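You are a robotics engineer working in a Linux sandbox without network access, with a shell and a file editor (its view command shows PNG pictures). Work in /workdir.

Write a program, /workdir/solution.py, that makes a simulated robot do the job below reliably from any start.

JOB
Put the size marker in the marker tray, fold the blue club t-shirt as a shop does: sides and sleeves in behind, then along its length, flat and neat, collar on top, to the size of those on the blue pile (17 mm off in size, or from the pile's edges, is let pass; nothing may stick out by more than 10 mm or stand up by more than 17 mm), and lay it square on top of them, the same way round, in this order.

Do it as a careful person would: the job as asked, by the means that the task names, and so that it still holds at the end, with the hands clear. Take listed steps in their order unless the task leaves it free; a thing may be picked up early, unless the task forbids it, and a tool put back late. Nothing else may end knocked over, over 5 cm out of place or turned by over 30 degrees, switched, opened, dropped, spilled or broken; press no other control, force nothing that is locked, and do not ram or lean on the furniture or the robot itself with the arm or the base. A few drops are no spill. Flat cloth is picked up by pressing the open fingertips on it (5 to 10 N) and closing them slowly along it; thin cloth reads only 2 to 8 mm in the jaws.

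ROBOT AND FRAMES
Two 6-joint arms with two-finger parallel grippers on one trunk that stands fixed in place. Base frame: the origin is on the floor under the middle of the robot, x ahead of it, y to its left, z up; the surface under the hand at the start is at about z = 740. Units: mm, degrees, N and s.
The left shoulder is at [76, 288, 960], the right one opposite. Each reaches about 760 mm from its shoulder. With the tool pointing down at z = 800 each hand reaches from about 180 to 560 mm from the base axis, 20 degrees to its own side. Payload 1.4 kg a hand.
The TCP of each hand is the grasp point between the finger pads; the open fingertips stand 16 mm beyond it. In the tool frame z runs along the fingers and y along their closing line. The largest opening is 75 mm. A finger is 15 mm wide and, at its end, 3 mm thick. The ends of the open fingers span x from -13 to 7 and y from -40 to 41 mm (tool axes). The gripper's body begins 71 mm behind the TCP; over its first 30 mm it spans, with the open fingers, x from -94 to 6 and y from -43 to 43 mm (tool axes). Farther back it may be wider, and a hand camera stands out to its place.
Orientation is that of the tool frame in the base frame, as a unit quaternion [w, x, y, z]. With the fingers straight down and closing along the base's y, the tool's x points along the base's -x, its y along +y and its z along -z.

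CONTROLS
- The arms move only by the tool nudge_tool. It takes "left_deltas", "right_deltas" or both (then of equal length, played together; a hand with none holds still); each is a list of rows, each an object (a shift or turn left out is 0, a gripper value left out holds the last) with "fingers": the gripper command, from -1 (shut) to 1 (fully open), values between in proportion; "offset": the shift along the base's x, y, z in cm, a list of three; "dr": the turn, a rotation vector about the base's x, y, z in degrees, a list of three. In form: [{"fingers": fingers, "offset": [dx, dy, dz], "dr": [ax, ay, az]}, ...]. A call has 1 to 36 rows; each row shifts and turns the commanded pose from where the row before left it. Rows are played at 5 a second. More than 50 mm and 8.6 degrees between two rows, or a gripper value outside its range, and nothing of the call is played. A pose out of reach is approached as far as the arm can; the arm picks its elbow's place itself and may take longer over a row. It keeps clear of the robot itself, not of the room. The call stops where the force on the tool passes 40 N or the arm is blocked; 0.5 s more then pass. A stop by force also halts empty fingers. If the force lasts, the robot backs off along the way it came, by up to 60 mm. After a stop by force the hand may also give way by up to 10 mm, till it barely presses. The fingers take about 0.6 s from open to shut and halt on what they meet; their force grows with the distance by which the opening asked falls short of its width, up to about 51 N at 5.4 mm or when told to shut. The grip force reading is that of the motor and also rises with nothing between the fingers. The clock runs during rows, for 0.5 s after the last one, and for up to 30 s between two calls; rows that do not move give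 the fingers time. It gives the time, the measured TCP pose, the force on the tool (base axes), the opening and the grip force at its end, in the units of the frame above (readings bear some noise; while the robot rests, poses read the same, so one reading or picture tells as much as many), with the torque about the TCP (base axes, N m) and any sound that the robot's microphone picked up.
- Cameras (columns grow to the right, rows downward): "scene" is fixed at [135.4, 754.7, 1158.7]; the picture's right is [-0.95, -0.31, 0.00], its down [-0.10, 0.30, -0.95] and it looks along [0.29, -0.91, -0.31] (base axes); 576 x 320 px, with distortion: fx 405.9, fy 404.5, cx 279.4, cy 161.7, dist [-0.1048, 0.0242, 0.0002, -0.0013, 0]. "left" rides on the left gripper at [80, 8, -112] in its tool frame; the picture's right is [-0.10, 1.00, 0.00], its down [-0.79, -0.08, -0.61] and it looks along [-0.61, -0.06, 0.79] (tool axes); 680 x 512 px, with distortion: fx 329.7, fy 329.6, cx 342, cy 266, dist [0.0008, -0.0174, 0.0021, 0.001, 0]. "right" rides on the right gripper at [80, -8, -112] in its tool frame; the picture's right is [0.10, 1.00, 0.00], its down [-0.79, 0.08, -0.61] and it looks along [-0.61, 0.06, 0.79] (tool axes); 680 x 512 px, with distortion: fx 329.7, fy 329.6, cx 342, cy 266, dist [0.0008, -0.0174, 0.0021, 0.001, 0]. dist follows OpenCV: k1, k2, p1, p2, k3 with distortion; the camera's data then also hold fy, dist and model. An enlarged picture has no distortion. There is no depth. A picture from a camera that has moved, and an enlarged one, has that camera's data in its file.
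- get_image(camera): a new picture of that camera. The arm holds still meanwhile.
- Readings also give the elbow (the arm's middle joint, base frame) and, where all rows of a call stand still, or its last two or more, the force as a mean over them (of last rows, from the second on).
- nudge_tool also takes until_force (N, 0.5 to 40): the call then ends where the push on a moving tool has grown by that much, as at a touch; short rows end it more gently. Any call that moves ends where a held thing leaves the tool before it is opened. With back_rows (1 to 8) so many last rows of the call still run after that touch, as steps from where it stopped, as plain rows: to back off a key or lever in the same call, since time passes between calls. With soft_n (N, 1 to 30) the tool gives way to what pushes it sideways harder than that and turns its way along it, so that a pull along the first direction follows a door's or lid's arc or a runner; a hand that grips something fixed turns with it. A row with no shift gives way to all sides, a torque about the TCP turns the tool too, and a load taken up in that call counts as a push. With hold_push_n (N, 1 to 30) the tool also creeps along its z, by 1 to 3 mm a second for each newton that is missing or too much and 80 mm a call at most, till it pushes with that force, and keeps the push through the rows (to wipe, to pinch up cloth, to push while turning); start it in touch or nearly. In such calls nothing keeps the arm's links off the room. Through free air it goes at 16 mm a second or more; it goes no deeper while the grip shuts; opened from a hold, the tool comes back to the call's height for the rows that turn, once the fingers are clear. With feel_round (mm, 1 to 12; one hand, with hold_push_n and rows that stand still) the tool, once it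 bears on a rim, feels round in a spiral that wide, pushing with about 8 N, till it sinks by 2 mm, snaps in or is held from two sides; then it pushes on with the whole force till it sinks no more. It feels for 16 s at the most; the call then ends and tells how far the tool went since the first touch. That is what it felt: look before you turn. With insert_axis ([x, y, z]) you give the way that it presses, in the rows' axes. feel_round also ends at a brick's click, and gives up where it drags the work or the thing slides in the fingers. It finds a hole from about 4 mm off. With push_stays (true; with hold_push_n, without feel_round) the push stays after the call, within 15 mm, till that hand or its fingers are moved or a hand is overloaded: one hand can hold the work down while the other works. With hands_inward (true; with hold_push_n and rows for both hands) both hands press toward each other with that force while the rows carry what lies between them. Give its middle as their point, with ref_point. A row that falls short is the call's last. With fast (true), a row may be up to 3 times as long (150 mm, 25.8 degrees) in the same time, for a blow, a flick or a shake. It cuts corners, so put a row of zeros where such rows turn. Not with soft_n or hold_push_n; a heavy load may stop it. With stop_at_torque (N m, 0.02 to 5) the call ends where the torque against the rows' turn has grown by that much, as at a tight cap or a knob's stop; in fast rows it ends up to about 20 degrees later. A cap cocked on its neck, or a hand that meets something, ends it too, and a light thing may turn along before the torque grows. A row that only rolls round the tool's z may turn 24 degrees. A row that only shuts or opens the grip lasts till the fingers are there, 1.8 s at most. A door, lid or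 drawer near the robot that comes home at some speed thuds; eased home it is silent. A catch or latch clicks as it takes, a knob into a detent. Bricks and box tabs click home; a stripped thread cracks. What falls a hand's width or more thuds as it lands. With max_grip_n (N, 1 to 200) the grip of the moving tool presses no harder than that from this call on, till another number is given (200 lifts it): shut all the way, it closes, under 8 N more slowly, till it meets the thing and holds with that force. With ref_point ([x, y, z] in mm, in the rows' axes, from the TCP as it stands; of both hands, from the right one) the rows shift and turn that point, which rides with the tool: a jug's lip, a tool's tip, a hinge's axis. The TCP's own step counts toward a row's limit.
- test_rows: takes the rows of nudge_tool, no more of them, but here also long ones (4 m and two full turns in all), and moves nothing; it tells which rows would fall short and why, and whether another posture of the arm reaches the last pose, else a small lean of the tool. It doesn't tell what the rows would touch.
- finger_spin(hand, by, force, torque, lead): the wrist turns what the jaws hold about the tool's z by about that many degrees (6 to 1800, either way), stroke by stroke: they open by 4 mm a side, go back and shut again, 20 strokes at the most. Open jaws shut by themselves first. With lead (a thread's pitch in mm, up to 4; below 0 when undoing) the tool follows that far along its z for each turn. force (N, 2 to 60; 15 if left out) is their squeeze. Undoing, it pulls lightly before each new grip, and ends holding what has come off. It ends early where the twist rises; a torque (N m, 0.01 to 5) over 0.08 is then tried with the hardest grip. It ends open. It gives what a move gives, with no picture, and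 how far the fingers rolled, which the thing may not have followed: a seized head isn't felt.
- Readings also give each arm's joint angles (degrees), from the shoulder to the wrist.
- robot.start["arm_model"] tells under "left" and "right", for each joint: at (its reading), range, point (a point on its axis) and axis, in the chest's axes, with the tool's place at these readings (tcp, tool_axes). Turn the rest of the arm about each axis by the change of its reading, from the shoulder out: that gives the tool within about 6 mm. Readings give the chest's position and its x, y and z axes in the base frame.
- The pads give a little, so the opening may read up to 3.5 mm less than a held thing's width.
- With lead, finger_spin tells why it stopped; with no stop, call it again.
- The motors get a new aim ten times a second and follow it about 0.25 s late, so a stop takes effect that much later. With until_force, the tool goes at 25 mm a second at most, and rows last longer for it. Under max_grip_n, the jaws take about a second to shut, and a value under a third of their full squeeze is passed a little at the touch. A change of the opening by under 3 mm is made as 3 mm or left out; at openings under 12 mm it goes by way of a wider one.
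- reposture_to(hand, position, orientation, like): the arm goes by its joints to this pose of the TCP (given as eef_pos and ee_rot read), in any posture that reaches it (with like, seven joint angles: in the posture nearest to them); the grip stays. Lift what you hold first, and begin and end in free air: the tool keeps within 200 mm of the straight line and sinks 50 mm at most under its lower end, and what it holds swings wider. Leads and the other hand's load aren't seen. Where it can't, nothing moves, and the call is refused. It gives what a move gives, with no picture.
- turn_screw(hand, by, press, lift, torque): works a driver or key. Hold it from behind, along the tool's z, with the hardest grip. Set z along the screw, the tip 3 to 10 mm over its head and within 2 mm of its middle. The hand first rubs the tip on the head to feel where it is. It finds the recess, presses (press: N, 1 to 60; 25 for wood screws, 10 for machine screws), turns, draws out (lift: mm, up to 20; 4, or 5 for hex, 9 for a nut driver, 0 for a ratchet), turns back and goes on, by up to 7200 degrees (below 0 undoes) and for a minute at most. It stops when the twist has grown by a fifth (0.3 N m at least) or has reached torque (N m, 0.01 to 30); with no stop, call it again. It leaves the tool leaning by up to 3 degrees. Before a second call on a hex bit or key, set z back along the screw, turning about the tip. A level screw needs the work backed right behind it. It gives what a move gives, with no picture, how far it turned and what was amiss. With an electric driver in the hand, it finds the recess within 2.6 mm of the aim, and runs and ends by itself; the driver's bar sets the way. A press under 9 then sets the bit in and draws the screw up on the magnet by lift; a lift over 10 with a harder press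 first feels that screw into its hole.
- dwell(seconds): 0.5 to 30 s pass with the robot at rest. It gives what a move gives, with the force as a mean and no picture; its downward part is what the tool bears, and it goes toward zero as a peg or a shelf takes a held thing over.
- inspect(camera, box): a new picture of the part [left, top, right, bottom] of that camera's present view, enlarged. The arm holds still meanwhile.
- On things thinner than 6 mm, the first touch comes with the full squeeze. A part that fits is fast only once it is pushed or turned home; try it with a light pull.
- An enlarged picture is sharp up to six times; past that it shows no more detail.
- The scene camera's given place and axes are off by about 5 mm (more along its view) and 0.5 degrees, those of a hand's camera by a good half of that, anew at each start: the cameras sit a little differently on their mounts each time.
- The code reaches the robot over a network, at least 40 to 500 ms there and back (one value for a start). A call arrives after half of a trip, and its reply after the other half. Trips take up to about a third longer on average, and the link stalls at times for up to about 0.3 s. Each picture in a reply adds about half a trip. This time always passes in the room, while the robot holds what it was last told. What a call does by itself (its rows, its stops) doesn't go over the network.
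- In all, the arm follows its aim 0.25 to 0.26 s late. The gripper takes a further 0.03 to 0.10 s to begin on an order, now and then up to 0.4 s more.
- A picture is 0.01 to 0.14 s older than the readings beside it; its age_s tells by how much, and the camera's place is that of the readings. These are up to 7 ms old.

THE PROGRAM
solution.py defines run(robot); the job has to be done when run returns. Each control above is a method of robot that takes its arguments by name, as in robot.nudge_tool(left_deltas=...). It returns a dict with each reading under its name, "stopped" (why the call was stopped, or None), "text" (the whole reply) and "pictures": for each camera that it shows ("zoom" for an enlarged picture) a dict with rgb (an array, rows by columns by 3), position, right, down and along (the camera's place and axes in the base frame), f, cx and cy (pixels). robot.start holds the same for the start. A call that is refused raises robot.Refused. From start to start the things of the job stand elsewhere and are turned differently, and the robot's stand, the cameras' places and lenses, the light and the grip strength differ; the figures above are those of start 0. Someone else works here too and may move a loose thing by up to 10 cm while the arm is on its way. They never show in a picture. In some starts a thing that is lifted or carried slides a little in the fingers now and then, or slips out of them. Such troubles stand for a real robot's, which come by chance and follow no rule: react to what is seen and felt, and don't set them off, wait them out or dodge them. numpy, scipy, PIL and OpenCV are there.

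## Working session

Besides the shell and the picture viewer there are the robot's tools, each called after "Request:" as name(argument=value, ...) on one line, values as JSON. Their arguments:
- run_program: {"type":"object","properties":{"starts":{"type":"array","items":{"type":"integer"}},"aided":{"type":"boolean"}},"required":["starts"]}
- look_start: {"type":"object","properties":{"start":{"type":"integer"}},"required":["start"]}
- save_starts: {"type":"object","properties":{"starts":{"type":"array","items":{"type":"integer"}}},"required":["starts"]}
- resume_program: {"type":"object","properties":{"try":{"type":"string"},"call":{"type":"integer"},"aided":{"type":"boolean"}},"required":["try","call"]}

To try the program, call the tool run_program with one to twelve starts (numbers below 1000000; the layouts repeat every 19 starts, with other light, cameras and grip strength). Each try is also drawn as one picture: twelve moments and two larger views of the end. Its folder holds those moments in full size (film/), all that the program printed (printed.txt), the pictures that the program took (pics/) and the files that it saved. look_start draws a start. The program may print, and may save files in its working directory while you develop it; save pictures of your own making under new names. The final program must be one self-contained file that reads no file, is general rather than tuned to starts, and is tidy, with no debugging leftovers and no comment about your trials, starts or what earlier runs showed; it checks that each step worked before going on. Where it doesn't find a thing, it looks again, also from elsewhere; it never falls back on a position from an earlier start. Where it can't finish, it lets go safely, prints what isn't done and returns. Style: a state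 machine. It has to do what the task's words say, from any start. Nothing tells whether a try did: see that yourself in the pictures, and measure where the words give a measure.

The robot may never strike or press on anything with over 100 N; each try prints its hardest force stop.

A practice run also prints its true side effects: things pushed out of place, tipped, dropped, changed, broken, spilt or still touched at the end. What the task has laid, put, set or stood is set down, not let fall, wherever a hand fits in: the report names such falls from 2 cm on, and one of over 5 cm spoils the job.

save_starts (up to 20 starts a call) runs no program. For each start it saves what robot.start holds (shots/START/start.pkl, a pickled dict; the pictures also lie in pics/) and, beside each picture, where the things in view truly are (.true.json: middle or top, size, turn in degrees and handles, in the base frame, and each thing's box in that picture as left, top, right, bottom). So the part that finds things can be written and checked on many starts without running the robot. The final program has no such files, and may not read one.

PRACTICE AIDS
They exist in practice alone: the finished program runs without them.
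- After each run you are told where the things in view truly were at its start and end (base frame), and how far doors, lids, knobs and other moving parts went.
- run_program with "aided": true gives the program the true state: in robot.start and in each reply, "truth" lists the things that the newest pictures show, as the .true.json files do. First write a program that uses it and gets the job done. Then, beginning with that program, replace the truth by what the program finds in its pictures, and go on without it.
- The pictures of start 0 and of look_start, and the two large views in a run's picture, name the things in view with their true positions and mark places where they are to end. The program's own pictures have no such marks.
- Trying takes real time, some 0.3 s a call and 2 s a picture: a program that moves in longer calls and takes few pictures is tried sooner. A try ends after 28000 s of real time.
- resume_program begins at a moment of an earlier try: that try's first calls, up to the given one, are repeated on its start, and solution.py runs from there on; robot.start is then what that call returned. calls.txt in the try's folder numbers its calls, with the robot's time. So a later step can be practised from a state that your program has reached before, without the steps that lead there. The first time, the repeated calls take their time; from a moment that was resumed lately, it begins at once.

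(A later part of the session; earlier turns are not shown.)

```bash
cd /workdir && cat m4_job.py
```

```text
# ---------------------------------------------------------------- the job

# Looks at the flat shirt for the left hand, mirrored for the right one:
# mm short of its middle, mm aside, height, degrees of spin, least lean and sideways tilt.
SURVEY = [(100, 60, 1000, 0, 6, 25), (0, 75, 880, 80, 0, 0), (150, -60, 875, 20, 16, 25), (100, 0, 875, -60, 0, 25),
          (150, 75, 875, -60, 16, -25), (0, 0, 930, 0, 0, -25)]

# Folding the sides: the first fold's distance from the middle, that between both folds, the degrees by which they
# close in toward the collar, where the sleeves spread them again, and where along a fold the hands pinch.
FIRST_FOLD, BETWEEN_FOLDS, TAPER = 91.0, 164.0, 1.4
SIDE_PINCHES = {"left": 186.0, "right": -214.0}

# Folding along the length: where along the strip the hands pinch, how far in from its edges, and how far from its
# middle line they usually are and have to be at least.
HALFWAY, INSETS = -21.0, {"left": 21.0, "right": 26.0}
USUAL_ACROSS, LEAST_ACROSS = 60.0, 58.0
# Degrees by which the hands lean outward as they pinch, roll farther outward to keep the side folds shut while the
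# strip hangs, and pitch toward the robot to lay the fold level.
LEANS, ROLL, PITCH = {"left": 43.0, "right": 5.0}, 32.0, 25.0
HOLD_GIVE = (4, 30, 6)  # degrees that the hands may roll, pitch and yaw out of each other's and the wall's way
# The way that draws the hanging hem over the pile's far edge and lays the strip down toward its near edge:
# mm along the pile, height, and the shares of roll and pitch.
LAYING = [(138, 1025, 1, 0), (138, 975, 1, 0), (72, 970, 1, 0), (8, 937, 0.7, 0.2), (-53, 880, 0.2, 0.7),
          (-84, 840, 0, 1), (-95, 822, 0, 1)]
LEAVING = [(-15, 30), (-12, 60), (-5, 93)]  # the way off the fold from there: mm along the pile and up

# Grip readings: nothing held, both layers of the shirt, and the shirt with a folded side.
EMPTY, TWO_LAYERS, FOUR_LAYERS = 1.3, 2.5, 4.7

Marker = namedtuple("Marker", "x y yaw base_z")


def distance(first, second):
    return np.hypot(first[0] - second[0], first[1] - second[1])


class Job:
    """The state machine: each state does a step, checks it and returns the next state."""

    def __init__(self, robot):
        self.robot, self.rig = robot, Rig(robot)
        self.views = []  # pictures that show the table
        self.shirt = self.pile = self.pile_home = self.tray = None
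        self.to_do = ["put the size marker in its tray", "fold the shirt", "lay it on the pile"]
        self.overhang = 0.0  # how far cloth reaches over the edges of the finished pile
        self.visits = Counter()

    def run(self):
        after_trouble = {self.fold_side: self.check_sides, self.turn_strip: self.check_sides,
                         self.return_pile: self.check_pile}
        state = self.survey
        while state is not None:
            self.visits[state] += 1
            if self.visits[state] > 5:
                print("Giving up at the step", state.__name__)
                tidy = self.pile_home is not None and not self.visits[self.check_pile]
                state = self.check_pile if tidy else None
                continue
            try:
                state = state()
            except (Trouble, self.robot.Refused) as trouble:
                print(f"{state.__name__}: {trouble}")
                self.rig.let_go()
                state = after_trouble.get(state, state)
        if self.overhang > 17:
            self.to_do.append(f"square the pile, which is {self.overhang:.0f} mm off")
        if self.pile_home is not None and distance(self.pile, self.pile_home) > 45:
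            self.to_do.append("push the pile back to its place")
        print("Not done: " + "; ".join(self.to_do) if self.to_do else "Done.")

    # Finding things

    def survey(self):
        """Looks at the flat shirt from many sides, which calibrates the arms and shows the table."""
        rig = self.rig
        if self.visits[self.survey] > 1:
            rig.travel(self.overview((450, 150 * (self.visits[self.survey] - 3))))
        views = [rig.look(hand) for hand in HANDS]
        frame, score = match_shirt(views + [View(self.robot.get_image(camera="scene")["pictures"]["scene"])])
        if score < 0.4:
            raise Trouble("the shirt isn't in sight")
        rig.table = rig.table._replace(left=frame.y + 300)
        rough, sightings = [(view, fix) for view in views if (fix := sight(view, frame))], []
        self.views = []
        for hand, other in (HANDS, HANDS[::-1]):
            rig.park(other)
            for look in SURVEY:
                if rough + sightings:
                    frame, _ = rig.calibrate(rough + sightings, frame)
                self.views += rig.look_from({hand: self.survey_pose(hand, frame.at(0, 0), *look)})
                if fix := sight(self.views[-1], frame):
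                    sightings.append((self.views[-1], fix))
        if min(sum(view.hand == hand for view, _ in sightings) for hand in HANDS) < 3:
            raise Trouble("too few pictures show the shirt lying flat")
        frame, misfits = rig.calibrate(sightings, frame)
        if np.median(misfits) > 4:
            raise Trouble("the pictures of the shirt don't agree")
        for view in self.views:
            view.centre, view.axes = rig.camera(view, rig.arms[view.hand].errors)
        self.shirt, rig.table = Shirt(frame, []), find_table(self.views, frame)
        return self.find_pile_and_tray

    def survey_pose(self, hand, middle, short, aside, height, spin, lean, tilt):
        arm, side = self.rig.arms[hand], SIDE[hand]
        way = bearing(middle - arm.base)
        radius = np.clip(distance(middle, arm.base) - short, 330, 440)
        tip = arm.base * [1, 1, 0] + radius * toward(way) + side * aside * toward(way + 90) + height * UP
        return Pose(tip, turn(side * tilt * toward(way)) @ arm.reaching(tip, way + side * spin, lean, spare=14).axes)

    def look_down(self, spot, z, height):
        return self.rig.look_from({"right": self.rig.viewpoint("right", np.array([spot[0], spot[1], z]), height)})[0]

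    def seek(self, name, finder, spots, z, height):
        """Looks at one spot after the other, and again at what is found till it lies still in mid-picture."""
        for spot in spots:
            for _ in range(3):
                view = self.look_down(spot, z, height)
                place = finder(view, spot)
                if place is None:
                    break
                if distance(place, spot) < 40:
                    return place, view
                spot = place
        raise Trouble(f"the {name} isn't in sight")

    def spots_round(self, place):
        """A place, and then others all over the table's right half."""
        table = self.rig.table
        return [place] + [(table.near + ahead, table.right + aside) for aside in (190, 380) for ahead in (170, 380)]

    def measure_pile(self, guess):
        self.pile, view = self.seek("pile", find_pile, self.spots_round(guess), PILE_Z, 1020)
        return view

    def find_pile_and_tray(self):
        rig = self.rig
        rig.park("left")
        self.views.append(self.measure_pile((rig.table.near + 170, rig.table.right + 190)))
        rig.table = find_table(self.views, self.shirt.frame)
        self.tray, _ = self.seek("tray", find_tray, self.spots_round(self.pile.at(220, 0)), TRAY_FLOOR_Z, 930)
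        return self.move_marker

    def overview(self, middle):
        """The stop from which each hand sees its half of the shirt."""
        targets = {hand: np.array([middle[0], middle[1] + 70 * side, CLOTH_Z]) for hand, side in SIDE.items()}
        return {hand: self.rig.viewpoint(hand, targets[hand], 1020, 19, -22 * side) for hand, side in SIDE.items()}

    def measure_shirt(self, guess):
        """Fits the shirt and its folds to what both hands see from above."""
        edges = [shirt_edges(view, guess) for view in self.rig.look_from(self.overview(guess.frame))]
        joint, _ = fit_edges(tuple(np.vstack(parts) for parts in zip(*edges)), FLAT, guess, fold_doubt=(3, 10))
        fits, misses = zip(*(fit_edges(each, FLAT, joint) for each in edges))
        misses = np.concatenate(misses)
        if (misses < 4).sum() < 0.4 * (misses < 25).sum() + 100:
            raise Trouble("the shirt doesn't lie as it should")
        self.shirt = Shirt(Frame(*np.mean([fit.frame for fit in fits], 0)), np.mean([fit.folds for fit in fits], 0))

    # The marker

    def find_marker(self, view, around):
        """The marker with the height of what it lies on: the pile, the tray or the table."""
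        for base_z in (PILE_Z, TRAY_FLOOR_Z):
            place = find_marker(view, around, base_z)
            if place is not None and (np.abs(self.pile.local(place.at(0, 0))) < (125, 105)).all() == (base_z == PILE_Z):
                return Marker(*place, base_z)
        return None

    def move_marker(self):
        rig = self.rig
        marker, _ = self.seek("size marker", self.find_marker, self.spots_round(self.pile.at(-30, 0)), PILE_Z, 950)
        view = rig.look_from(rig.eased(raised(self.marker_grasp(marker), 55)), 64)[0]
        seen = find_marker(view, marker, marker.base_z, reach=14)
        if seen is None or abs(wrapped(2 * (seen.yaw - marker.yaw))) > 36:
            raise Trouble("the size marker is no longer where it was")
        grasp = self.marker_grasp(marker._replace(x=seen.x, y=seen.y))
        rig.lower(grasp, 0)
        rig.set_fingers(["right"], 0, max_grip_n=25)
        if abs(rig.opening("right") - MARKER_WIDTH) > 5:
            raise Trouble("the size marker isn't between the fingers")
        lean = np.degrees(np.arcsin(-grasp["right"].axes[2, 0]))
        rig.carry(self.low_way(grasp, self.tray_pose(lean)), 25, MARKER_WIDTH - 10)
        seen = find_tray(rig.look("right"), self.tray)
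        if seen and distance(seen, self.tray) > 15:
            self.tray = seen
        rig.carry([rig.eased(raised(self.tray_pose(lean), 22))], 20, MARKER_WIDTH - 10)
        rig.set_down(rig.eased(self.tray_pose(lean)))
        rig.release(["right"], 56)
        rig.move([rig.eased(raised(self.tray_pose(lean), 80))], step=20)
        return self.check_marker

    def marker_grasp(self, marker):
        tip = np.array([marker.x, marker.y, marker.base_z + 7])
        grasps = [{"right": Pose(tip, tool_axes(facing, 26, facing))} for facing in (marker.yaw - 90, marker.yaw + 90)]
        return self.rig.eased(min(grasps, key=lambda grasp: self.rig.faults(grasp).sum()))

    def low_way(self, first, last):
        """Stops so low that the marker can't fall far, yet clears pile and tray if it slides to the fingertips."""
        stops = [first]
        for share in np.linspace(0, 1, 13):
            tip = blend(first["right"], last["right"], share).tip
            beyond = (np.abs(self.pile.local(tip)) - (112, 98)).max()
            tip[2] = PILE_Z + np.interp(beyond, (0, 38, 62), (33, 29, -10))
            axes = blend(first["right"], last["right"], min(1, 1.6 * share)).axes
            stops.append(self.rig.eased({"right": Pose(tip, axes)}))
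        return stops[1:]

    def tray_pose(self, lean):
        facing = (self.tray.yaw + 90) % 180 - 90
        tip = self.tray.at(0, 0, TRAY_FLOOR_Z + 8) + 3 * toward(facing)
        return {"right": Pose(tip, tool_axes(facing, lean, facing))}

    def check_marker(self):
        self.tray, view = self.seek("tray", find_tray, self.spots_round(self.tray), TRAY_FLOOR_Z, 930)
        marker = find_marker(view, self.tray, TRAY_FLOOR_Z)
        if marker is None or (np.abs(self.tray.local(marker.at(0, 0))) > (10, 32)).any():
            return self.move_marker
        self.to_do.pop(0)
        return self.turn_shirt

    # Sliding and pinching cloth

    def slide(self, frames, spots, z, stretch):
        """Presses both hands on the shirt at their spots (along, across, facing) and slides it through the frames."""
        rig = self.rig
        apart = np.subtract(spots["left"], spots["right"])[:2]
        apart = apart / np.linalg.norm(apart) * stretch / 2

        def pose(hand, frame, share):
            tip, facing = frame.at(*(spots[hand][:2] + SIDE[hand] * share * apart), z), frame.yaw + spots[hand][2]
            backward = abs(wrapped(facing - bearing(tip - rig.arms[hand].base))) > 90
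            return rig.arms[hand].reaching(tip, facing, heading=facing + 180 * backward, spare=10)

        way = [frames[0]] + [Frame(*frame) for ends in zip(frames, frames[1:]) for frame in np.linspace(*ends, 5)[1:]]
        stops = [rig.eased({hand: pose(hand, frame, index / (len(way) - 1)) for hand in HANDS})
                 for index, frame in enumerate(way)]
        rig.travel(rig.eased(raised(stops[0], 70)), 40)
        rig.lower(stops[0], 1)
        rig.drag(stops[1:], 4, 12)

    def corrected(self, stop, views):
        """The stop with each hand shifted by how the cloth near it lies in its own picture."""
        result = {}
        for view in views:
            pose = stop[view.hand]
            points, normals = shirt_edges(view, self.shirt)
            near = np.linalg.norm(points - pose.tip[:2], axis=1) < 130
            shift = np.zeros(3)
            if near.sum() > 50:
                seen, _ = fit_edges((points[near], normals[near]), FLAT, self.shirt, (10, 10, 0.3), (0.01, 0.01))
                shift[:2] = seen.frame.world(self.shirt.frame.local(pose.tip)) - pose.tip[:2]
            result[view.hand] = Pose(pose.tip + shift * (np.linalg.norm(shift) < 20), pose.axes)
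        return result

    def pinch_up(self, stop, opening, push, enough, short=3, outward=0):
        """Pinches the cloth with both hands, and harder with a hand that has got too few layers."""
        rig, hands = self.rig, HANDS
        for extra in (0, 2, 4):
            rig.lower({hand: stop[hand] for hand in hands}, short)
            rig.pinch(hands, opening, push + extra)
            hands = [hand for hand in HANDS if rig.opening(hand) < enough]
            if not hands or extra == 4:
                break
            rig.press({hand: [fingers(opening)] * 2 for hand in hands}, push)
            rig.move([raised({hand: stop[hand] for hand in hands}, 60)], step=20)
            stop = {hand: Pose(pose.tip + SIDE[hand] * outward, pose.axes) for hand, pose in stop.items()}
        if min(rig.opening(hand) for hand in HANDS) < EMPTY:
            raise Trouble("the fingers got no cloth")
        return rig.pose("left").tip, rig.pose("right").tip

    # Folding the sides

    def turn_shirt(self):
        """Slides the shirt round till it lies across the table, where both hands can fold its sides."""
        table = self.rig.table
        clear_y = max(self.pile.y + 390, self.tray.y + 355, 40)
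        goal = Frame(max(450, table.near + 275), min(clear_y, table.left - 310), 90)
        self.rig.park("right")
        self.measure_shirt(self.shirt)
        if abs(wrapped(self.shirt.frame.yaw - 87)) < 10 and distance(self.shirt.frame, goal) < 50:
            return self.fold_side
        self.slide([self.shirt.frame, goal], {"left": (150, 100, -40), "right": (-170, -110, -20)}, CLOTH_Z, 8)
        self.shirt = Shirt(goal._replace(yaw=85), [])
        return self.turn_shirt

    def along_fold(self, line, span, z):
        """Both hands on a line, closing across it and leant as far as it takes to reach."""
        def pose(hand):
            tip, facing = line.at(SIDE[hand] * span / 2, 0, z), line.yaw - 90 - 90 * SIDE[hand]
            poses = [Pose(tip, tool_axes(facing, lean, line.yaw - 90)) for lean in range(0, 60, 3)]
            return next((pose for pose in poses if self.rig.arms[hand].solve(pose)[1].min() > 6), poses[-1])

        return {hand: pose(hand) for hand in HANDS}

    def fold_side(self):
        """Lifts the shirt by a fold line till side and sleeve hang, and lays it down again over them."""
        rig, (frame, folds) = self.rig, self.shirt
        if len(folds) == 0:
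            side, width, height = 1, FIRST_FOLD, 185
            short = frame.at(0, width)[0] - max(295, rig.table.near + 70)
        else:
            side, width, height, short = -1, np.clip(BETWEEN_FOLDS - folds[0][1], 72, 78), 168, 0
        line = frame.moved(np.mean(list(SIDE_PINCHES.values())), side * width, -side * TAPER)
        stop = self.along_fold(line, SIDE_PINCHES["left"] - SIDE_PINCHES["right"], CLOTH_Z)
        rig.travel(rig.eased(raised(stop, 70)), 36)
        left, right = self.pinch_up(self.corrected(stop, [rig.look(hand) for hand in HANDS]), 36, 7, TWO_LAYERS)
        line, span = Frame(*(left + right)[:2] / 2, bearing(left - right)), np.linalg.norm(left - right)

        def at(inward, up, pull):
            return self.along_fold(line.moved(0, -side * inward), span + pull, CLOTH_Z + up)

        rig.carry([at(10, 25, 8), at(70, 85, 8), at(height - 5, height, 8)], 22, EMPTY)
        rig.carry([at(height - 35, height - 20, 8), at(70 - 0.5 * short, 85, 8), at(20 - 0.8 * short, 30, 4),
                   at(8 - short, 10, 0)], 18, EMPTY)
        rig.release(HANDS, 22)
        self.shirt = Shirt(frame.moved(0, side * (short + 10)), list(folds) + [(side * (90 - TAPER), width)])
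        rig.move([at(-3 - short, 30, 0), at(-8 - short, 80, 0)], step=15)
        return self.check_sides

    def check_sides(self):
        self.measure_shirt(self.shirt)
        return self.fold_side if len(self.shirt.folds) < 2 else self.turn_strip

    def turn_strip(self):
        """Slides the strip round till it points the same way as the pile."""
        frame, table = self.shirt.frame, self.rig.table
        goal = Frame(max(470, table.near + 255), min(20, table.left - 330), 2)
        self.slide([frame, Frame((frame.x + goal.x) / 2 + 20, frame.y - 10, frame.yaw / 3), goal],
                   {"left": (130, 35, -40), "right": (-110, -35, -20)}, 746, 5)
        self.shirt = Shirt(goal._replace(yaw=6), self.shirt.folds)
        return self.make_room

    # Folding along the length, onto the pile

    def holding(self, frame, across, z, share=0.0, pitch=0.0):
        """Both hands on the strip's fold, which runs across a frame."""
        return {hand: Pose(frame.at(0, side * across, z), turn(pitch * PITCH * toward(frame.yaw - 90))
                           @ tool_axes(frame.yaw - 90 * side, LEANS[hand] + share * ROLL, frame.yaw - 90 * side))
                for hand, side in SIDE.items()}

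    def holding_through(self, places, across):
        """Close stops through places (frame, height, shares of roll and pitch), at which the hands hold the fold."""
        places = np.array([(*frame, *rest) for frame, *rest in places])
        stop, stops = self.rig.poses(), []
        for first, second in zip(places, places[1:]):
            for place in np.linspace(first, second, int(np.linalg.norm(second - first) / 40) + 2)[1:]:
                wanted = self.holding(Frame(*place[:3]), across, *place[3:])
                stop = self.rig.eased(wanted, HOLD_GIVE, place[2], after=stop)
                stops.append(stop)
        return stops

    def crowding(self, pile):
        """How far the hands have to turn from how they should hold the shirt over a pile; up to 1 does no harm."""
        worst = 0
        for (along, *rest), most in ((LAYING[0], (6, 28, 12)), (LAYING[2], (6, 28, 12)), (LAYING[-1], (4, 90, 20))):
            wanted = self.holding(pile.moved(along), USUAL_ACROSS + 3, *rest)
            eased = self.rig.eased(wanted, HOLD_GIVE, pile.yaw)
            turns = np.array([turn_between(wanted[hand].axes, eased[hand].axes) for hand in HANDS])
            worst = max(worst, (np.abs(turns @ turn(pile.yaw * UP)) / most).max(), self.rig.faults(eased).max() / 1.5)
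        return worst

    def make_room(self):
        """Draws the pile aside where the wall or the left arm's reach leave the hands no room."""
        rig = self.rig
        rig.park("left")
        self.measure_pile(self.pile)
        self.pile_home = self.pile_home or self.pile
        pile = self.pile
        x = pile.x + max(0, STAND[0] + 40 - min(pile.at(LAYING[-1][0], side * USUAL_ACROSS)[0] for side in (1, -1)))
        y = min(pile.y + np.arange(0, 260, 10), key=lambda y: max(1, self.crowding(Frame(x, y, pile.yaw))) + y / 400)
        shift = np.array([x - pile.x, y - pile.y, 0])
        if np.linalg.norm(shift) < (11 if self.visits[self.make_room] < 3 else 23):
            return self.lay_on_pile
        # In short stretches, so that the top shirt can't come off even if it slides on the others.
        stops = [{"right": rig.arms["right"].reaching(pile.at(0, 0, PILE_Z + 3) + share * shift, 0, heading=0)}
                 for share in np.linspace(0, 1, int(np.linalg.norm(shift) / 75) + 2)]
        for first, last in zip(stops, stops[1:]):
            rig.travel(raised(first, 70), 60)
            rig.lower(first, 1)
            rig.drag([last], 13, 5, within=7)
        self.pile = Frame(x, y, pile.yaw)
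        return self.make_room

    def lay_on_pile(self):
        """Lifts the strip by its middle till it hangs doubled, and lays it on the pile with the collar on top."""
        rig, pile = self.rig, self.pile
        self.measure_shirt(self.shirt)
        line, half_width = between_folds(self.shirt, HALFWAY)
        if abs(line.yaw) > 25:
            return self.turn_strip
        stop = self.holding(line.moved(0, (INSETS["right"] - INSETS["left"]) / 2),
                            max(half_width - sum(INSETS.values()) / 2, LEAST_ACROSS), 750)
        rig.travel(rig.eased(raised(stop, 70)), 64)
        left, right = self.pinch_up(stop, 64, 9, FOUR_LAYERS, -7, 3 * toward(line.yaw + 90))
        aside = line.local((left + right) / 2)[1] + 5
        line, pile = Frame(*(left + right)[:2] / 2, line.yaw), pile.moved(0, aside)
        across = np.linalg.norm(left - right) / 2 + 6
        lifting = [(line, 745, 0, 0), (line, 772, 0, 0), (line.moved(10), 880, 0.8, 0),
                   (line.moved(10), *LAYING[0][1:])]
        laying = [(pile.moved(along), *rest) for along, *rest in LAYING]
        for places, step in ((lifting, 26), ([lifting[-1], laying[0]], 26), (laying[:-2], 18), (laying[-3:], 14)):
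            rig.carry(self.holding_through(places, across), step, EMPTY)
        rig.release(HANDS, 26)
        return self.withdraw

    def withdraw(self):
        """Lifts the opened fingers off the fold."""
        rig, yaw = self.rig, self.pile.yaw
        if min(pose.tip[2] for pose in rig.poses().values()) > FREE_Z - 5:
            return self.check_laid
        stops = [{hand: Pose(Frame(*tip[:2], yaw).at(along, 3 * SIDE[hand], tip[2] + up), axes)
                  for hand, (tip, axes) in rig.poses().items()} for along, up in LEAVING]
        rig.move([rig.eased(stop, (4, 10, 6), yaw) for stop in stops], step=18)
        return self.withdraw

    def check_laid(self):
        """Looks whether the shirt lies on the pile with its print up and within the pile's edges."""
        self.rig.park("left")
        view = self.look_down(self.pile.at(-45, 0), LAID_Z, 1060)
        if find_laid(view, self.pile, self.pile.yaw) is None:
            print("The shirt doesn't lie neatly on the pile.")
        else:
            self.to_do, self.overhang = [], overhang(view, self.pile)
        return self.return_pile

    def return_pile(self):
        """Pushes the pile back to where it was, with the flat of the open fingers."""
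        rig, pile, home = self.rig, self.pile, self.pile_home._replace(x=self.pile.x)
        if pile.y - home.y < 18:
            rig.park("right")
            return None

        def beside(frame, gap, z):
            return {"right": Pose(frame.at(0, PILE_HALF[1] + gap, z), tool_axes(frame.yaw + 93))}

        rig.travel(beside(pile, 35, FREE_Z))
        rig.move([beside(pile, 35, 775)])
        rig.move([beside(pile, 35, 750)], step=12)
        rig.move([beside(pile, 8, 750), beside(home, -4, 750)], step=6)
        rig.move([beside(home, 30, 755), rig.eased(beside(home, 30, FREE_Z))], step=20)
        self.pile = home
        return self.check_pile

    def check_pile(self):
        """Looks where the pile has got to; the push also squares shirts that had slid on one another."""
        finder = partial(find_laid, yaw=self.pile.yaw)
        self.pile, view = self.seek("pile", finder, self.spots_round(self.pile), LAID_Z, 1050)
        self.overhang = min(self.overhang, overhang(view, self.pile))
        return self.return_pile


def run(robot):
    Job(robot).run()
```

```bash
cd /workdir && cat m1_base.py m3_rig.py
```

```text
"""Puts the size marker in its tray, folds the club t-shirt as a shop does and lays it on the pile.

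The flat shirt first serves as a measure by which both arms and their cameras are calibrated. Each side of it is
then pinched up along its fold line and laid down again, so that side and sleeve come to lie behind. The strip is
pinched across its middle and lifted till it hangs doubled, and is laid on the pile with the collar on top.
"""
from collections import Counter, namedtuple
from functools import partial
from itertools import product

import cv2
import numpy as np
from scipy import optimize
from scipy.ndimage import map_coordinates
from scipy.spatial import cKDTree
from scipy.spatial.transform import Rotation

UP = np.array([0.0, 0.0, 1.0])
HANDS = ("left", "right")
SIDE = {"left": 1, "right": -1}
OPEN = 75.0

# Heights of the table, of flat cloth, of folded edges, of the pile and of the edges of a shirt laid on that.
TABLE_Z, CLOTH_Z, FOLDED_Z, PILE_Z, LAID_Z = 740.0, 743.0, 749.0, 802.0, 818.0
PILE_HALF = np.array([114.5, 94.5])  # half its length and width

# Things as seen from above, in (away from the robot, to the left) from their middles.
Shape = namedtuple("Shape", "outline disc")  # disc: how far along the printed disc lies


def mirrored(*half):
    return np.array(half + tuple((along, -across) for along, across in half[-2:0:-1]), float)


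FLAT = Shape(mirrored((-226, 0), (-226, 166.5), (38, 166.6), (22.6, 203.7), (113.4, 260.9), (124.5, 252.9),
                      (157.2, 197.3), (181, 153.1), (203.4, 96.9), (214.9, 68.2), (227.3, 54.2), (216.1, 36.1),
                      (210.9, 0)), 83.8)
FOLDED = Shape(mirrored((-112, 0), (-110, 62), (-101, 82), (-80, 86), (0, 89.5), (60, 91), (84, 89.5), (92, 80),
                        (100, 58), (108, 48), (99, 28), (95, 0)), -28.0)
LAID = FOLDED._replace(disc=-8.0)
LABEL = Shape(mirrored((-18, 0), (-18, 29), (18, 29), (18, 0)), None)
TRAY = Shape(mirrored((-46, 0), (-46, 60), (46, 60), (46, 0)), None)
CIRCLE = np.array([(np.cos(angle), np.sin(angle)) for angle in np.radians(np.arange(0, 360, 2))])
DISC_RADIUS, MARKER_HEIGHT, MARKER_WIDTH, TRAY_FLOOR_Z = 42.3, 20.0, 38.0, 744.0


class Trouble(Exception):
    """A step that could not be done."""


# ---------------------------------------------------------------- geometry

Pose = namedtuple("Pose", "tip axes")  # the point between the fingertips, and the tool's axes as columns
TIP = np.array([-2.0, 0.0, 16.0])      # that point in the tool frame


def cross(a, b):
    return np.array([a[1] * b[2] - a[2] * b[1], a[2] * b[0] - a[0] * b[2], a[0] * b[1] - a[1] * b[0]])


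def turn(degrees):
    return cv2.Rodrigues(np.radians(np.asarray(degrees, float)))[0]


def turn_between(first, second):
    return np.degrees(Rotation.from_matrix(second @ first.T).as_rotvec())


def toward(degrees):
    return np.array([np.cos(np.radians(degrees)), np.sin(np.radians(degrees)), 0.0])


def bearing(vector):
    return np.degrees(np.arctan2(vector[1], vector[0]))


def wrapped(degrees):
    return (degrees + 180) % 360 - 180


def tool_axes(facing, lean=0.0, heading=0.0):
    """Fingers down and closing across `facing`, then leant so that they point out toward `heading`."""
    return turn(lean * toward(heading - 90)) @ turn(facing * UP) @ np.diag([-1.0, 1.0, -1.0])


def lifted(pose, height):
    return Pose(pose.tip + height * UP, pose.axes)


def blend(first, second, share):
    return Pose(first.tip + share * (second.tip - first.tip),
                turn(share * turn_between(first.axes, second.axes)) @ first.axes)


class Frame(namedtuple("Frame", "x y yaw")):
    """A place and a heading on the table."""

    def at(self, along, across, z=CLOTH_Z):
        return np.array([self.x, self.y, z]) + along * toward(self.yaw) + across * toward(self.yaw + 90)

    def moved(self, along, across=0.0, yaw=0.0):
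        return Frame(*self.at(along, across)[:2], self.yaw + yaw)

    def local(self, points):
        return (np.asarray(points)[..., :2] - [self.x, self.y]) @ turn(self.yaw * UP)[:2, :2]

    def world(self, points):
        return np.asarray(points) @ turn(self.yaw * UP)[:2, :2].T + [self.x, self.y]


# ---------------------------------------------------------------- the arms

class Arm:
    """Kinematics of one arm, with a model of how its true pose differs from its readings."""

    UPPER, FORE, WRIST, HAND, OFFSET, ELBOW_BEND = 264.0, 252.24, 74.0, 166.3, 44.0, 13.76
    LIMITS = np.array([(-110, 110), (-42, 118), (5, 146), (-88, 88), (2, 178), (-118, 118)])
    SAG, PLAY = np.array([0.04, -0.02, 0.37, 0.65]), np.array([0.0, 0.0, 0.12, 0.15])
    PIVOT = np.array([400.0, 0.0, 800.0])
    # Errors: six joint zeros, shift and turn of the mount, shift and turn of the hand camera.
    USUAL = np.array([0, 0, 0, 0, 0, 0, 4, 0, 4, 0, -1.1, 0, 0, 0, 0, 0, 0, 0.0])
    SPREAD = np.array([0.4, 0.7, 1, 4, 2.5, 3, 12, 5, 5, 0.35, 0.5, 0.35, 2.8, 2, 4, 0.3, 0.3, 0.2])
    # Balls that cover the gripper and its camera: x, y, z in the tool frame, radius.
    BALLS = np.array([(80, 0, -112, 23), (40, 0, -125, 12), (-8, 28, -82, 20), (-8, -28, -82, 20),
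                      (-80, 28, -86, 18), (-80, -28, -86, 18), (-44, 28, -86, 18), (-44, -28, -86, 18),
                      (-80, 0, -86, 18), (-45, 0, -50, 22), (-18, 0, -25, 18), (-3, 0, 6, 10)], float)

    def __init__(self, base):
        self.base = np.array(base, float)
        self.errors = self.USUAL.copy()

    def chain(self, joints):
        """Shoulder, elbow, both wrist points, the arm plane's normal, the wrist's yaw axis and the tool's pose."""
        swing, shoulder, elbow, pitch, yaw, roll = np.radians(joints)
        out = np.array([np.cos(swing), np.sin(swing), 0.0])
        normal = cross(UP, out)
        upper, fore, link = (np.sin(a) * out + np.cos(a) * UP for a in (
            shoulder, shoulder + np.pi - elbow - np.radians(self.ELBOW_BEND), shoulder + np.pi - elbow + pitch))
        points = self.base + np.cumsum([20 * out, self.UPPER * upper, self.FORE * fore, self.WRIST * link], axis=0)
        pivot = cross(normal, link)
        z = np.sin(yaw) * link - np.cos(yaw) * normal
        x = np.cos(roll) * pivot + np.sin(roll) * cross(z, pivot)
        axes = np.array([x, cross(z, x), z]).T
        return points, normal, pivot, Pose(points[3] + self.HAND * z + self.OFFSET * x + axes @ TIP, axes)

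    def joints(self, pose):
        """Joint angles for a pose as read, and the degrees to spare at each."""
        x, _, z = pose.axes.T
        wrist = pose.tip - pose.axes @ TIP - self.HAND * z - self.OFFSET * x - self.base
        swing = np.arctan2(wrist[1], wrist[0])
        out = np.array([np.cos(swing), np.sin(swing), 0.0])
        normal = cross(UP, out)
        dip = np.arctan2(-z[2], z @ out)
        link = np.cos(dip) * out - np.sin(dip) * UP
        radius, height = (wrist - self.WRIST * link) @ out - 20, wrist[2] - self.WRIST * link[2]
        wanted = np.hypot(radius, height)
        span = np.clip(wanted, 30, self.UPPER + self.FORE - 0.01)
        elbow = np.degrees(np.arccos((self.UPPER ** 2 + self.FORE ** 2 - span ** 2) / (2 * self.UPPER * self.FORE)))
        shoulder = np.degrees(np.arctan2(radius, height)
                              - np.arccos((self.UPPER ** 2 + span ** 2 - self.FORE ** 2) / (2 * self.UPPER * span)))
        elbow -= self.ELBOW_BEND
        pivot = cross(normal, link)
        joints = np.array([np.degrees(swing), shoulder, elbow, np.degrees(dip) - shoulder + elbow - 90,
                           90 + np.degrees(np.arcsin(np.clip(z @ normal, -1, 1))),
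                           np.degrees(np.arctan2(cross(pivot, x) @ z, pivot @ x))])
        return joints, self.spare(joints) - np.array([0, 0, abs(wanted - span), 0, 0, 0])

    def spare(self, joints):
        return np.minimum(joints - self.LIMITS[:, 0], self.LIMITS[:, 1] - joints)

    def droop(self, joints):
        """Degrees by which the joints give under the arm's own weight."""
        points, normal, pivot, pose = self.chain(joints)
        centres = np.vstack([(points[:3] + points[1:]) / 2, points[3] + 50 * pose.axes[:, 2]])
        weights = np.array([1.4, 1.0, 0.47, 1.2]) * 9.81e-3
        torques = np.array([cross(weights[i:] @ (centres[i:] - points[i]), -UP) @ axis
                            for i, axis in enumerate((normal, -normal, normal, -pivot))])
        return np.r_[0, self.SAG * torques + self.PLAY * np.tanh(torques / 0.1), 0]

    def placed(self, bent_joints, errors):
        pose, mount = self.chain(bent_joints + errors[:6])[3], turn(errors[9:12])
        return Pose(mount @ (pose.tip - self.PIVOT) + self.PIVOT + errors[6:9], mount @ pose.axes)

    def true_pose(self, reading):
        joints = self.joints(reading)[0]
        return self.placed(joints + self.droop(joints), self.errors)

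    def solve(self, pose):
        """Joint readings at which the tool truly has this pose, and the degrees to spare at each."""
        back = turn(-self.errors[9:12])
        joints, spare = self.joints(Pose(back @ (pose.tip - self.PIVOT - self.errors[6:9]) + self.PIVOT,
                                         back @ pose.axes))
        joints = joints - self.errors[:6] - self.droop(joints)
        return joints, np.minimum(spare, self.spare(joints))

    def reading_for(self, pose):
        return self.chain(self.solve(pose)[0])[3]

    def wound_up(self, pose):
        """The pose with each wrist joint a little farther on."""
        joints = self.solve(pose)[0] + [0, 0, 0, 6, 6, 6]
        return self.placed(joints + self.droop(joints), self.errors)

    def balls(self, pose):
        """Balls (x, y, z, radius) that cover the whole arm."""
        joints = self.joints(pose)[0]
        (shoulder, elbow, knuckle, wrist), _, pivot, _ = self.chain(joints)
        slope = np.radians(joints[1] - joints[2] + 90)
        crank = elbow + 60 * (np.sin(slope) * toward(joints[0]) + np.cos(slope) * UP)
        links = [(shoulder, elbow, 42, 7), (elbow, crank, 72, 2), (crank, knuckle, 38, 7), (knuckle, wrist, 48, 2),
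                 (wrist + 45 * pivot, wrist + 70 * pivot, 42, 2), (wrist, wrist + 70 * pose.axes[:, 2], 34, 3)]
        hand = np.c_[pose.tip + (self.BALLS[:, :3] - TIP) @ pose.axes.T, self.BALLS[:, 3]]
        return np.vstack([np.c_[np.linspace(a, b, n), np.full(n, radius)] for a, b, radius, n in links] + [hand])

    def reaching(self, tip, facing, least=0.0, heading=None, spare=6.0):
        """The most upright pose with the fingertips at `tip` that the arm can take."""
        heading = bearing(tip - self.base) if heading is None else heading
        poses = (Pose(np.array(tip, float), tool_axes(facing, lean, heading)) for lean in np.arange(least, 91, 2.0))
        best = (-np.inf, None)
        for pose in poses:
            margin = self.solve(pose)[1].min()
            if margin >= spare:
                return pose
            best = max(best, (margin, pose), key=lambda item: item[0])
        return best[1]



# ---------------------------------------------------------------- the robot

STILL = {"offset": [0, 0, 0]}
CAMERA = np.array([80.0, 0.0, -112.0]) - TIP  # a hand's camera from its fingertips, in tool axes
STAND = np.array([170.0, 440.0, 850.0])       # front, side and top of the shelf that carries the arms
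FREE_Z = 880.0                                # from here up the fingertips clear all that is on the table
MOST_EASING = 40.0                            # degrees by which a hand is turned out of the way at the most
POSTURE = [0, 0, 0, 105, 75, 90, 0]           # joint angles of an arm that points down with its elbow up


def fingers(opening):
    return {"fingers": float(np.clip(2 * opening / OPEN - 1, -1, 1))}


def raised(poses, height):
    return {hand: lifted(pose, height) for hand, pose in poses.items()}


def gap_between(first, second):
    distances = np.linalg.norm(first[:, None, :3] - second[None, :, :3], axis=2)
    return (distances - first[:, None, 3] - second[None, :, 3]).min()


def gap_to_corner(outside, radii):
    return (np.linalg.norm(np.maximum(outside, 0), axis=1) + np.minimum(outside.max(axis=1), 0) - radii).min()


class Rig:
    """Moves the hands to true poses and takes pictures with true camera poses. A stop maps hands to poses."""

    def __init__(self, robot):
        self.robot, self.state = robot, robot.start
        self.arms = {hand: Arm((60, 300 * SIDE[hand], 960)) for hand in HANDS}
        _, y, _, radius = self.arms["right"].balls(self.pose("right")).T
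        self.table = Table(STAND[0], np.inf, min(-STAND[1], (y - radius).min() - 11), STAND[1])  # till it is seen
        self.trail = []  # the stops through which what the hands hold has come

    # Readings

    def reading(self, hand):
        w, x, y, z = self.state[hand + "_ee_rot"]
        axes = Rotation.from_quat([x, y, z, w]).as_matrix()
        return Pose(np.array(self.state[hand + "_eef_pos"], float) + axes @ TIP, axes)

    def pose(self, hand):
        return self.arms[hand].true_pose(self.reading(hand))

    def poses(self, hands=HANDS):
        return {hand: self.pose(hand) for hand in hands}

    def lag(self, stop):
        return max(np.linalg.norm(pose.tip - self.pose(hand).tip) for hand, pose in stop.items())

    def opening(self, hand):
        return self.state[hand + "_gripper_width"]

    # Keeping clear

    def faults(self, stop, spare=6.0):
        """By how much a stop crowds the joints' limits, the stand, the wall, the rack and the other arm."""
        balls = {hand: self.arms[hand].balls(pose) for hand, pose in stop.items()}
        faults = [(13 - gap_between(*balls.values())) / 3] if len(stop) == 2 else []
        for hand, pose in stop.items():
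            x, y, z, radius = balls[hand].T
            faults += [*(spare - self.arms[hand].solve(pose)[1]),
                       (20 - gap_to_corner((np.c_[x, np.abs(y), z] - STAND)[7:], radius[7:])) / 3,
                       (self.table.right + 11 - (y - radius).min()) / 3,
                       (10 - gap_to_corner(np.c_[self.table.near + 145 - x, self.table.left - y], radius)) / 3]
        return np.maximum(faults, 0)

    def eased(self, stop, give=(12, 12, 12), yaw=0.0, fixed=None, after=None):
        """The stop with the hands turned as little as it takes, and as little from the stop that it comes after.

        `give` is their freedom to turn about the axes of a frame with that yaw.
        """
        scale = turn(yaw * UP) * give

        def turned(change):
            return {hand: Pose(pose.tip, turn(scale @ part) @ pose.axes)
                    for (hand, pose), part in zip(stop.items(), change.reshape(-1, 3))}

        def residuals(change):
            faults = self.faults({**(fixed or {}), **turned(change)})
            return np.r_[change, (change - start) * (after is not None), 2 * faults]

        start = np.concatenate([np.linalg.solve(scale, turn_between(stop[hand].axes, (after or stop)[hand].axes))
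                                for hand in stop])
        if not residuals(start).any():
            return stop
        change = optimize.least_squares(residuals, start, max_nfev=30, xtol=1e-3, ftol=1e-3).x
        degrees = np.linalg.norm(change.reshape(-1, 3) * give, axis=1).max()
        return turned(change * MOST_EASING / max(degrees, MOST_EASING))

    # Moving

    def play(self, rows, **options):
        """Plays rows for one or both hands; tells whether they all ran."""
        for first in range(0, len(next(iter(rows.values()))), 36):
            self.state = self.robot.nudge_tool(
                **{hand + "_deltas": rows[hand][first:first + 36] for hand in rows}, **options)
            if self.state["stopped"]:
                return False
        return True

    def rows_through(self, stops, step):
        rows = {hand: [] for hand in stops[0]}
        at, read = self.poses(rows), {hand: self.reading(hand) for hand in rows}
        for stop in stops:
            count = int(max(max(np.linalg.norm(stop[hand].tip - at[hand].tip) / step,
                                np.linalg.norm(turn_between(at[hand].axes, stop[hand].axes)) / 7) for hand in rows)) + 1
            for hand in rows:
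                for share in np.arange(1, count + 1) / count:
                    then = self.arms[hand].reading_for(blend(at[hand], stop[hand], share))
                    shift = (then.tip - then.axes @ TIP) - (read[hand].tip - read[hand].axes @ TIP)
                    twist = turn_between(read[hand].axes, then.axes)
                    cut = min(1.0, 49 / (np.linalg.norm(shift) + 1e-9), 8.5 / (np.linalg.norm(twist) + 1e-9))
                    rows[hand].append({"offset": list(cut * shift / 10), "dr": list(cut * twist)})
                    read[hand] = blend(read[hand], then, cut)
            at = stop
        return rows

    def move(self, stops, step=35.0, opening=None):
        rows = self.rows_through(stops, step)
        if opening is not None:
            for hand in rows:
                rows[hand][0].update(fingers(opening))
        if not self.play(rows):
            raise Trouble("a move was stopped: " + self.state["stopped"])

    def way_to(self, stop):
        """Stops through free air to a stop: up first, then across, with the hands turned clear on the way."""
        at, idle = self.poses(stop), self.poses([hand for hand in HANDS if hand not in stop])
        longest = max(np.linalg.norm(stop[hand].tip - at[hand].tip) for hand in stop)
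        if longest < 60:
            return [stop]
        first, last = ({hand: lifted(pose, max(0, FREE_Z - pose.tip[2])) for hand, pose in end.items()}
                       for end in (at, stop))
        between = [{hand: blend(first[hand], last[hand], share) for hand in stop}
                   for share in np.linspace(0, 1, int(longest / 110) + 2)]
        return [self.eased(each, fixed=idle) for each in between] + [stop]

    def travel(self, stop, opening=OPEN, via=None):
        """Goes to a stop through free air; an arm that gets stuck on the way is taken there by its joints."""
        self.move(self.way_to(via) + [stop] if via else self.way_to(stop), opening=opening)
        for hand, pose in stop.items():
            if self.lag({hand: pose}) > 60:
                tip, axes = self.arms[hand].reading_for(lifted(pose, max(0, FREE_Z + 50 - pose.tip[2])))
                orientation = np.roll(Rotation.from_matrix(axes).as_quat(), 1)
                self.state = self.robot.reposture_to(hand=hand, position=list(tip - axes @ TIP),
                                                     orientation=list(orientation), like=POSTURE)
                self.move([{hand: pose}], opening=opening)

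    def park(self, *hands):
        self.travel(self.eased({hand: self.arms[hand].reaching(
            np.array([185, min(300 * SIDE[hand], self.table.left - 100), 930]), 0) for hand in hands}))

    def lower(self, stop, short=3.0):
        """Comes down on a stop from above; the last, slow part makes up for how the arms trailed."""
        self.move([self.eased(raised(stop, 24))])
        if self.lag(raised(stop, 24)) > 25:
            raise Trouble("a hand didn't get where it should")
        self.move([raised(stop, short)], step=12)

    def set_fingers(self, hands, opening, **options):
        self.play({hand: [fingers(opening)] * 2 for hand in hands}, **options)

    def press(self, rows, push):
        """Builds up a push on the table and keeps it through the rows."""
        return self.play({hand: [STILL] * 7 + rows[hand] for hand in rows}, hold_push_n=push, insert_axis=[0, 0, -1])

    def drag(self, stops, push, step, within=np.inf):
        """Draws along what the open fingers press on, and makes up for their lag till it is within so much."""
        for _ in range(4):
            rows = self.rows_through(stops, step)
            if not self.press({hand: rows[hand] + [STILL] for hand in rows}, push):
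                raise Trouble("sliding was stopped: " + self.state["stopped"])
            stops = [{hand: lifted(pose, self.pose(hand).tip[2] - pose.tip[2]) for hand, pose in stops[-1].items()}]
            if self.lag(stops[0]) < within:
                break
        self.move([raised(self.poses(rows), 45)], step=25)

    def pinch(self, hands, opening, push, step=6):
        openings = np.linspace(opening, 0, round(opening / step) + 1)[1:]
        if not self.press({hand: [fingers(each) for each in openings] for hand in hands}, push):
            self.set_fingers(hands, 0)

    def carry(self, stops, step, least):
        """Moves what the hands hold through the stops; it is lost when a grip reads less than `least`."""
        hands, jolts = list(stops[0]), 0
        self.trail = self.trail or [self.poses(hands)]
        for _ in range(6):
            done = self.play(self.rows_through(stops, step)) and self.lag(stops[-1]) < 30
            passed = len(stops) if done else 1 + int(np.argmin([self.lag(stop) for stop in stops]))
            self.trail += stops[:passed]
            if max(self.opening(hand) for hand in hands) < least:
                self.trail = []
            if min(self.opening(hand) for hand in hands) < least:
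                raise Trouble("what the fingers held has slipped out")
            if done:
                return
            reason = self.state["stopped"] or "out of reach"
            jolts += "force" in reason or "blocked" in reason
            if jolts > 1:
                break
            stops = stops[passed:] or stops[-1:]
        raise Trouble("carrying was stopped: " + reason)

    def set_down(self, stop):
        """Lowers what a hand holds to a stop, or till it stands if that is sooner."""
        self.play(self.rows_through([stop], 4), until_force=8)

    def release(self, hands, opening):
        self.trail = []
        self.set_fingers(hands, opening, max_grip_n=200)

    def let_go(self):
        """Takes what the hands hold back the way it came, opens them and lifts them clear."""
        if self.trail:
            self.play(self.rows_through(self.trail[::-1], 18))
        self.release(HANDS, 60)
        for hand, (tip, axes) in self.poses().items():
            if tip[2] < FREE_Z - 5:
                self.play(self.rows_through([{hand: Pose(np.array([max(tip[0], 310), tip[1], FREE_Z]), axes)}], 20))

    # Looking

    def look(self, hand):
        picture = self.robot.get_image(camera=hand)["pictures"][hand]
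        reading, arm = self.reading(hand), self.arms[hand]
        hulls = gripper_hulls(self.opening(hand))
        view = View(picture, [reading.tip + (hull - TIP) @ reading.axes.T for hull in hulls])
        joints = arm.joints(reading)[0]
        view.hand, view.joints = hand, joints + arm.droop(joints)
        view.mount = reading.axes.T @ (view.centre - reading.tip), reading.axes.T @ view.axes
        view.centre, view.axes = self.camera(view, arm.errors)
        return view

    def look_from(self, stop, opening=OPEN):
        """Pictures from a stop, which the wrists always reach from the same side because of their play."""
        self.travel(stop, opening, via={hand: self.arms[hand].wound_up(pose) for hand, pose in stop.items()})
        self.state = self.robot.dwell(seconds=1.0)
        return [self.look(hand) for hand in stop]

    def viewpoint(self, hand, target, height, off=14.0, facing=None):
        """A pose from which the hand's camera looks down on a target that lies `off` degrees ahead of the fingers."""
        def pose_for(spin, lean, drop):
            way = (bearing(target - self.arms[hand].base) if facing is None else facing) + spin
            axes = tool_axes(way, lean, way)
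            up = height - drop + (axes @ CAMERA)[2] - target[2]
            return Pose(target + up * (UP - np.tan(np.radians(off + lean)) * toward(way)) - axes @ CAMERA, axes)

        best = (np.inf, None)
        for choice in sorted(product((0, 25, -25, 50, -50), range(-24, 41, 8), (0, 40)),
                             key=lambda c: abs(c[0]) / 12 + abs(c[1]) / 8 + c[2] / 20):
            pose = pose_for(*choice)
            best = min(best, (self.faults({hand: pose}, spare=12).sum(), pose), key=lambda item: item[0])
            if best[0] == 0:
                break
        return best[1]

    def camera(self, view, errors):
        pose = self.arms[view.hand].placed(view.joints, errors)
        return pose.tip + pose.axes @ (view.mount[0] + errors[12:15]), pose.axes @ turn(errors[15:18]) @ view.mount[1]

    def calibrate(self, sightings, frame):
        """Fits both arms' errors and the flat shirt's place to (view, fix) pairs; gives the place and the misfits."""
        usual, spread = np.tile(Arm.USUAL, 2), np.tile(Arm.SPREAD, 2)

        def residuals(x):
            place, errors = Frame(*x[:3]), dict(zip(HANDS, x[3:].reshape(2, -1)))
            back, groups = turn(-place.yaw * UP), []
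            for view, fix in sightings:
                centre, axes = self.camera(view, errors[view.hand])
                twist = np.degrees(cv2.Rodrigues(fix.axes @ (back @ axes).T)[0].ravel())
                groups.append(fix.weights @ np.r_[fix.centre - np.r_[place.local(centre), centre[2]], 5 * twist])
            return np.array(groups), (x[3:] - usual) / spread

        x, misfits = least_squares(residuals, np.r_[frame, self.arms["left"].errors, self.arms["right"].errors])
        for hand, errors in zip(HANDS, x[3:].reshape(2, -1)):
            self.arms[hand].errors = errors
        return Frame(*x[:3]), misfits
```

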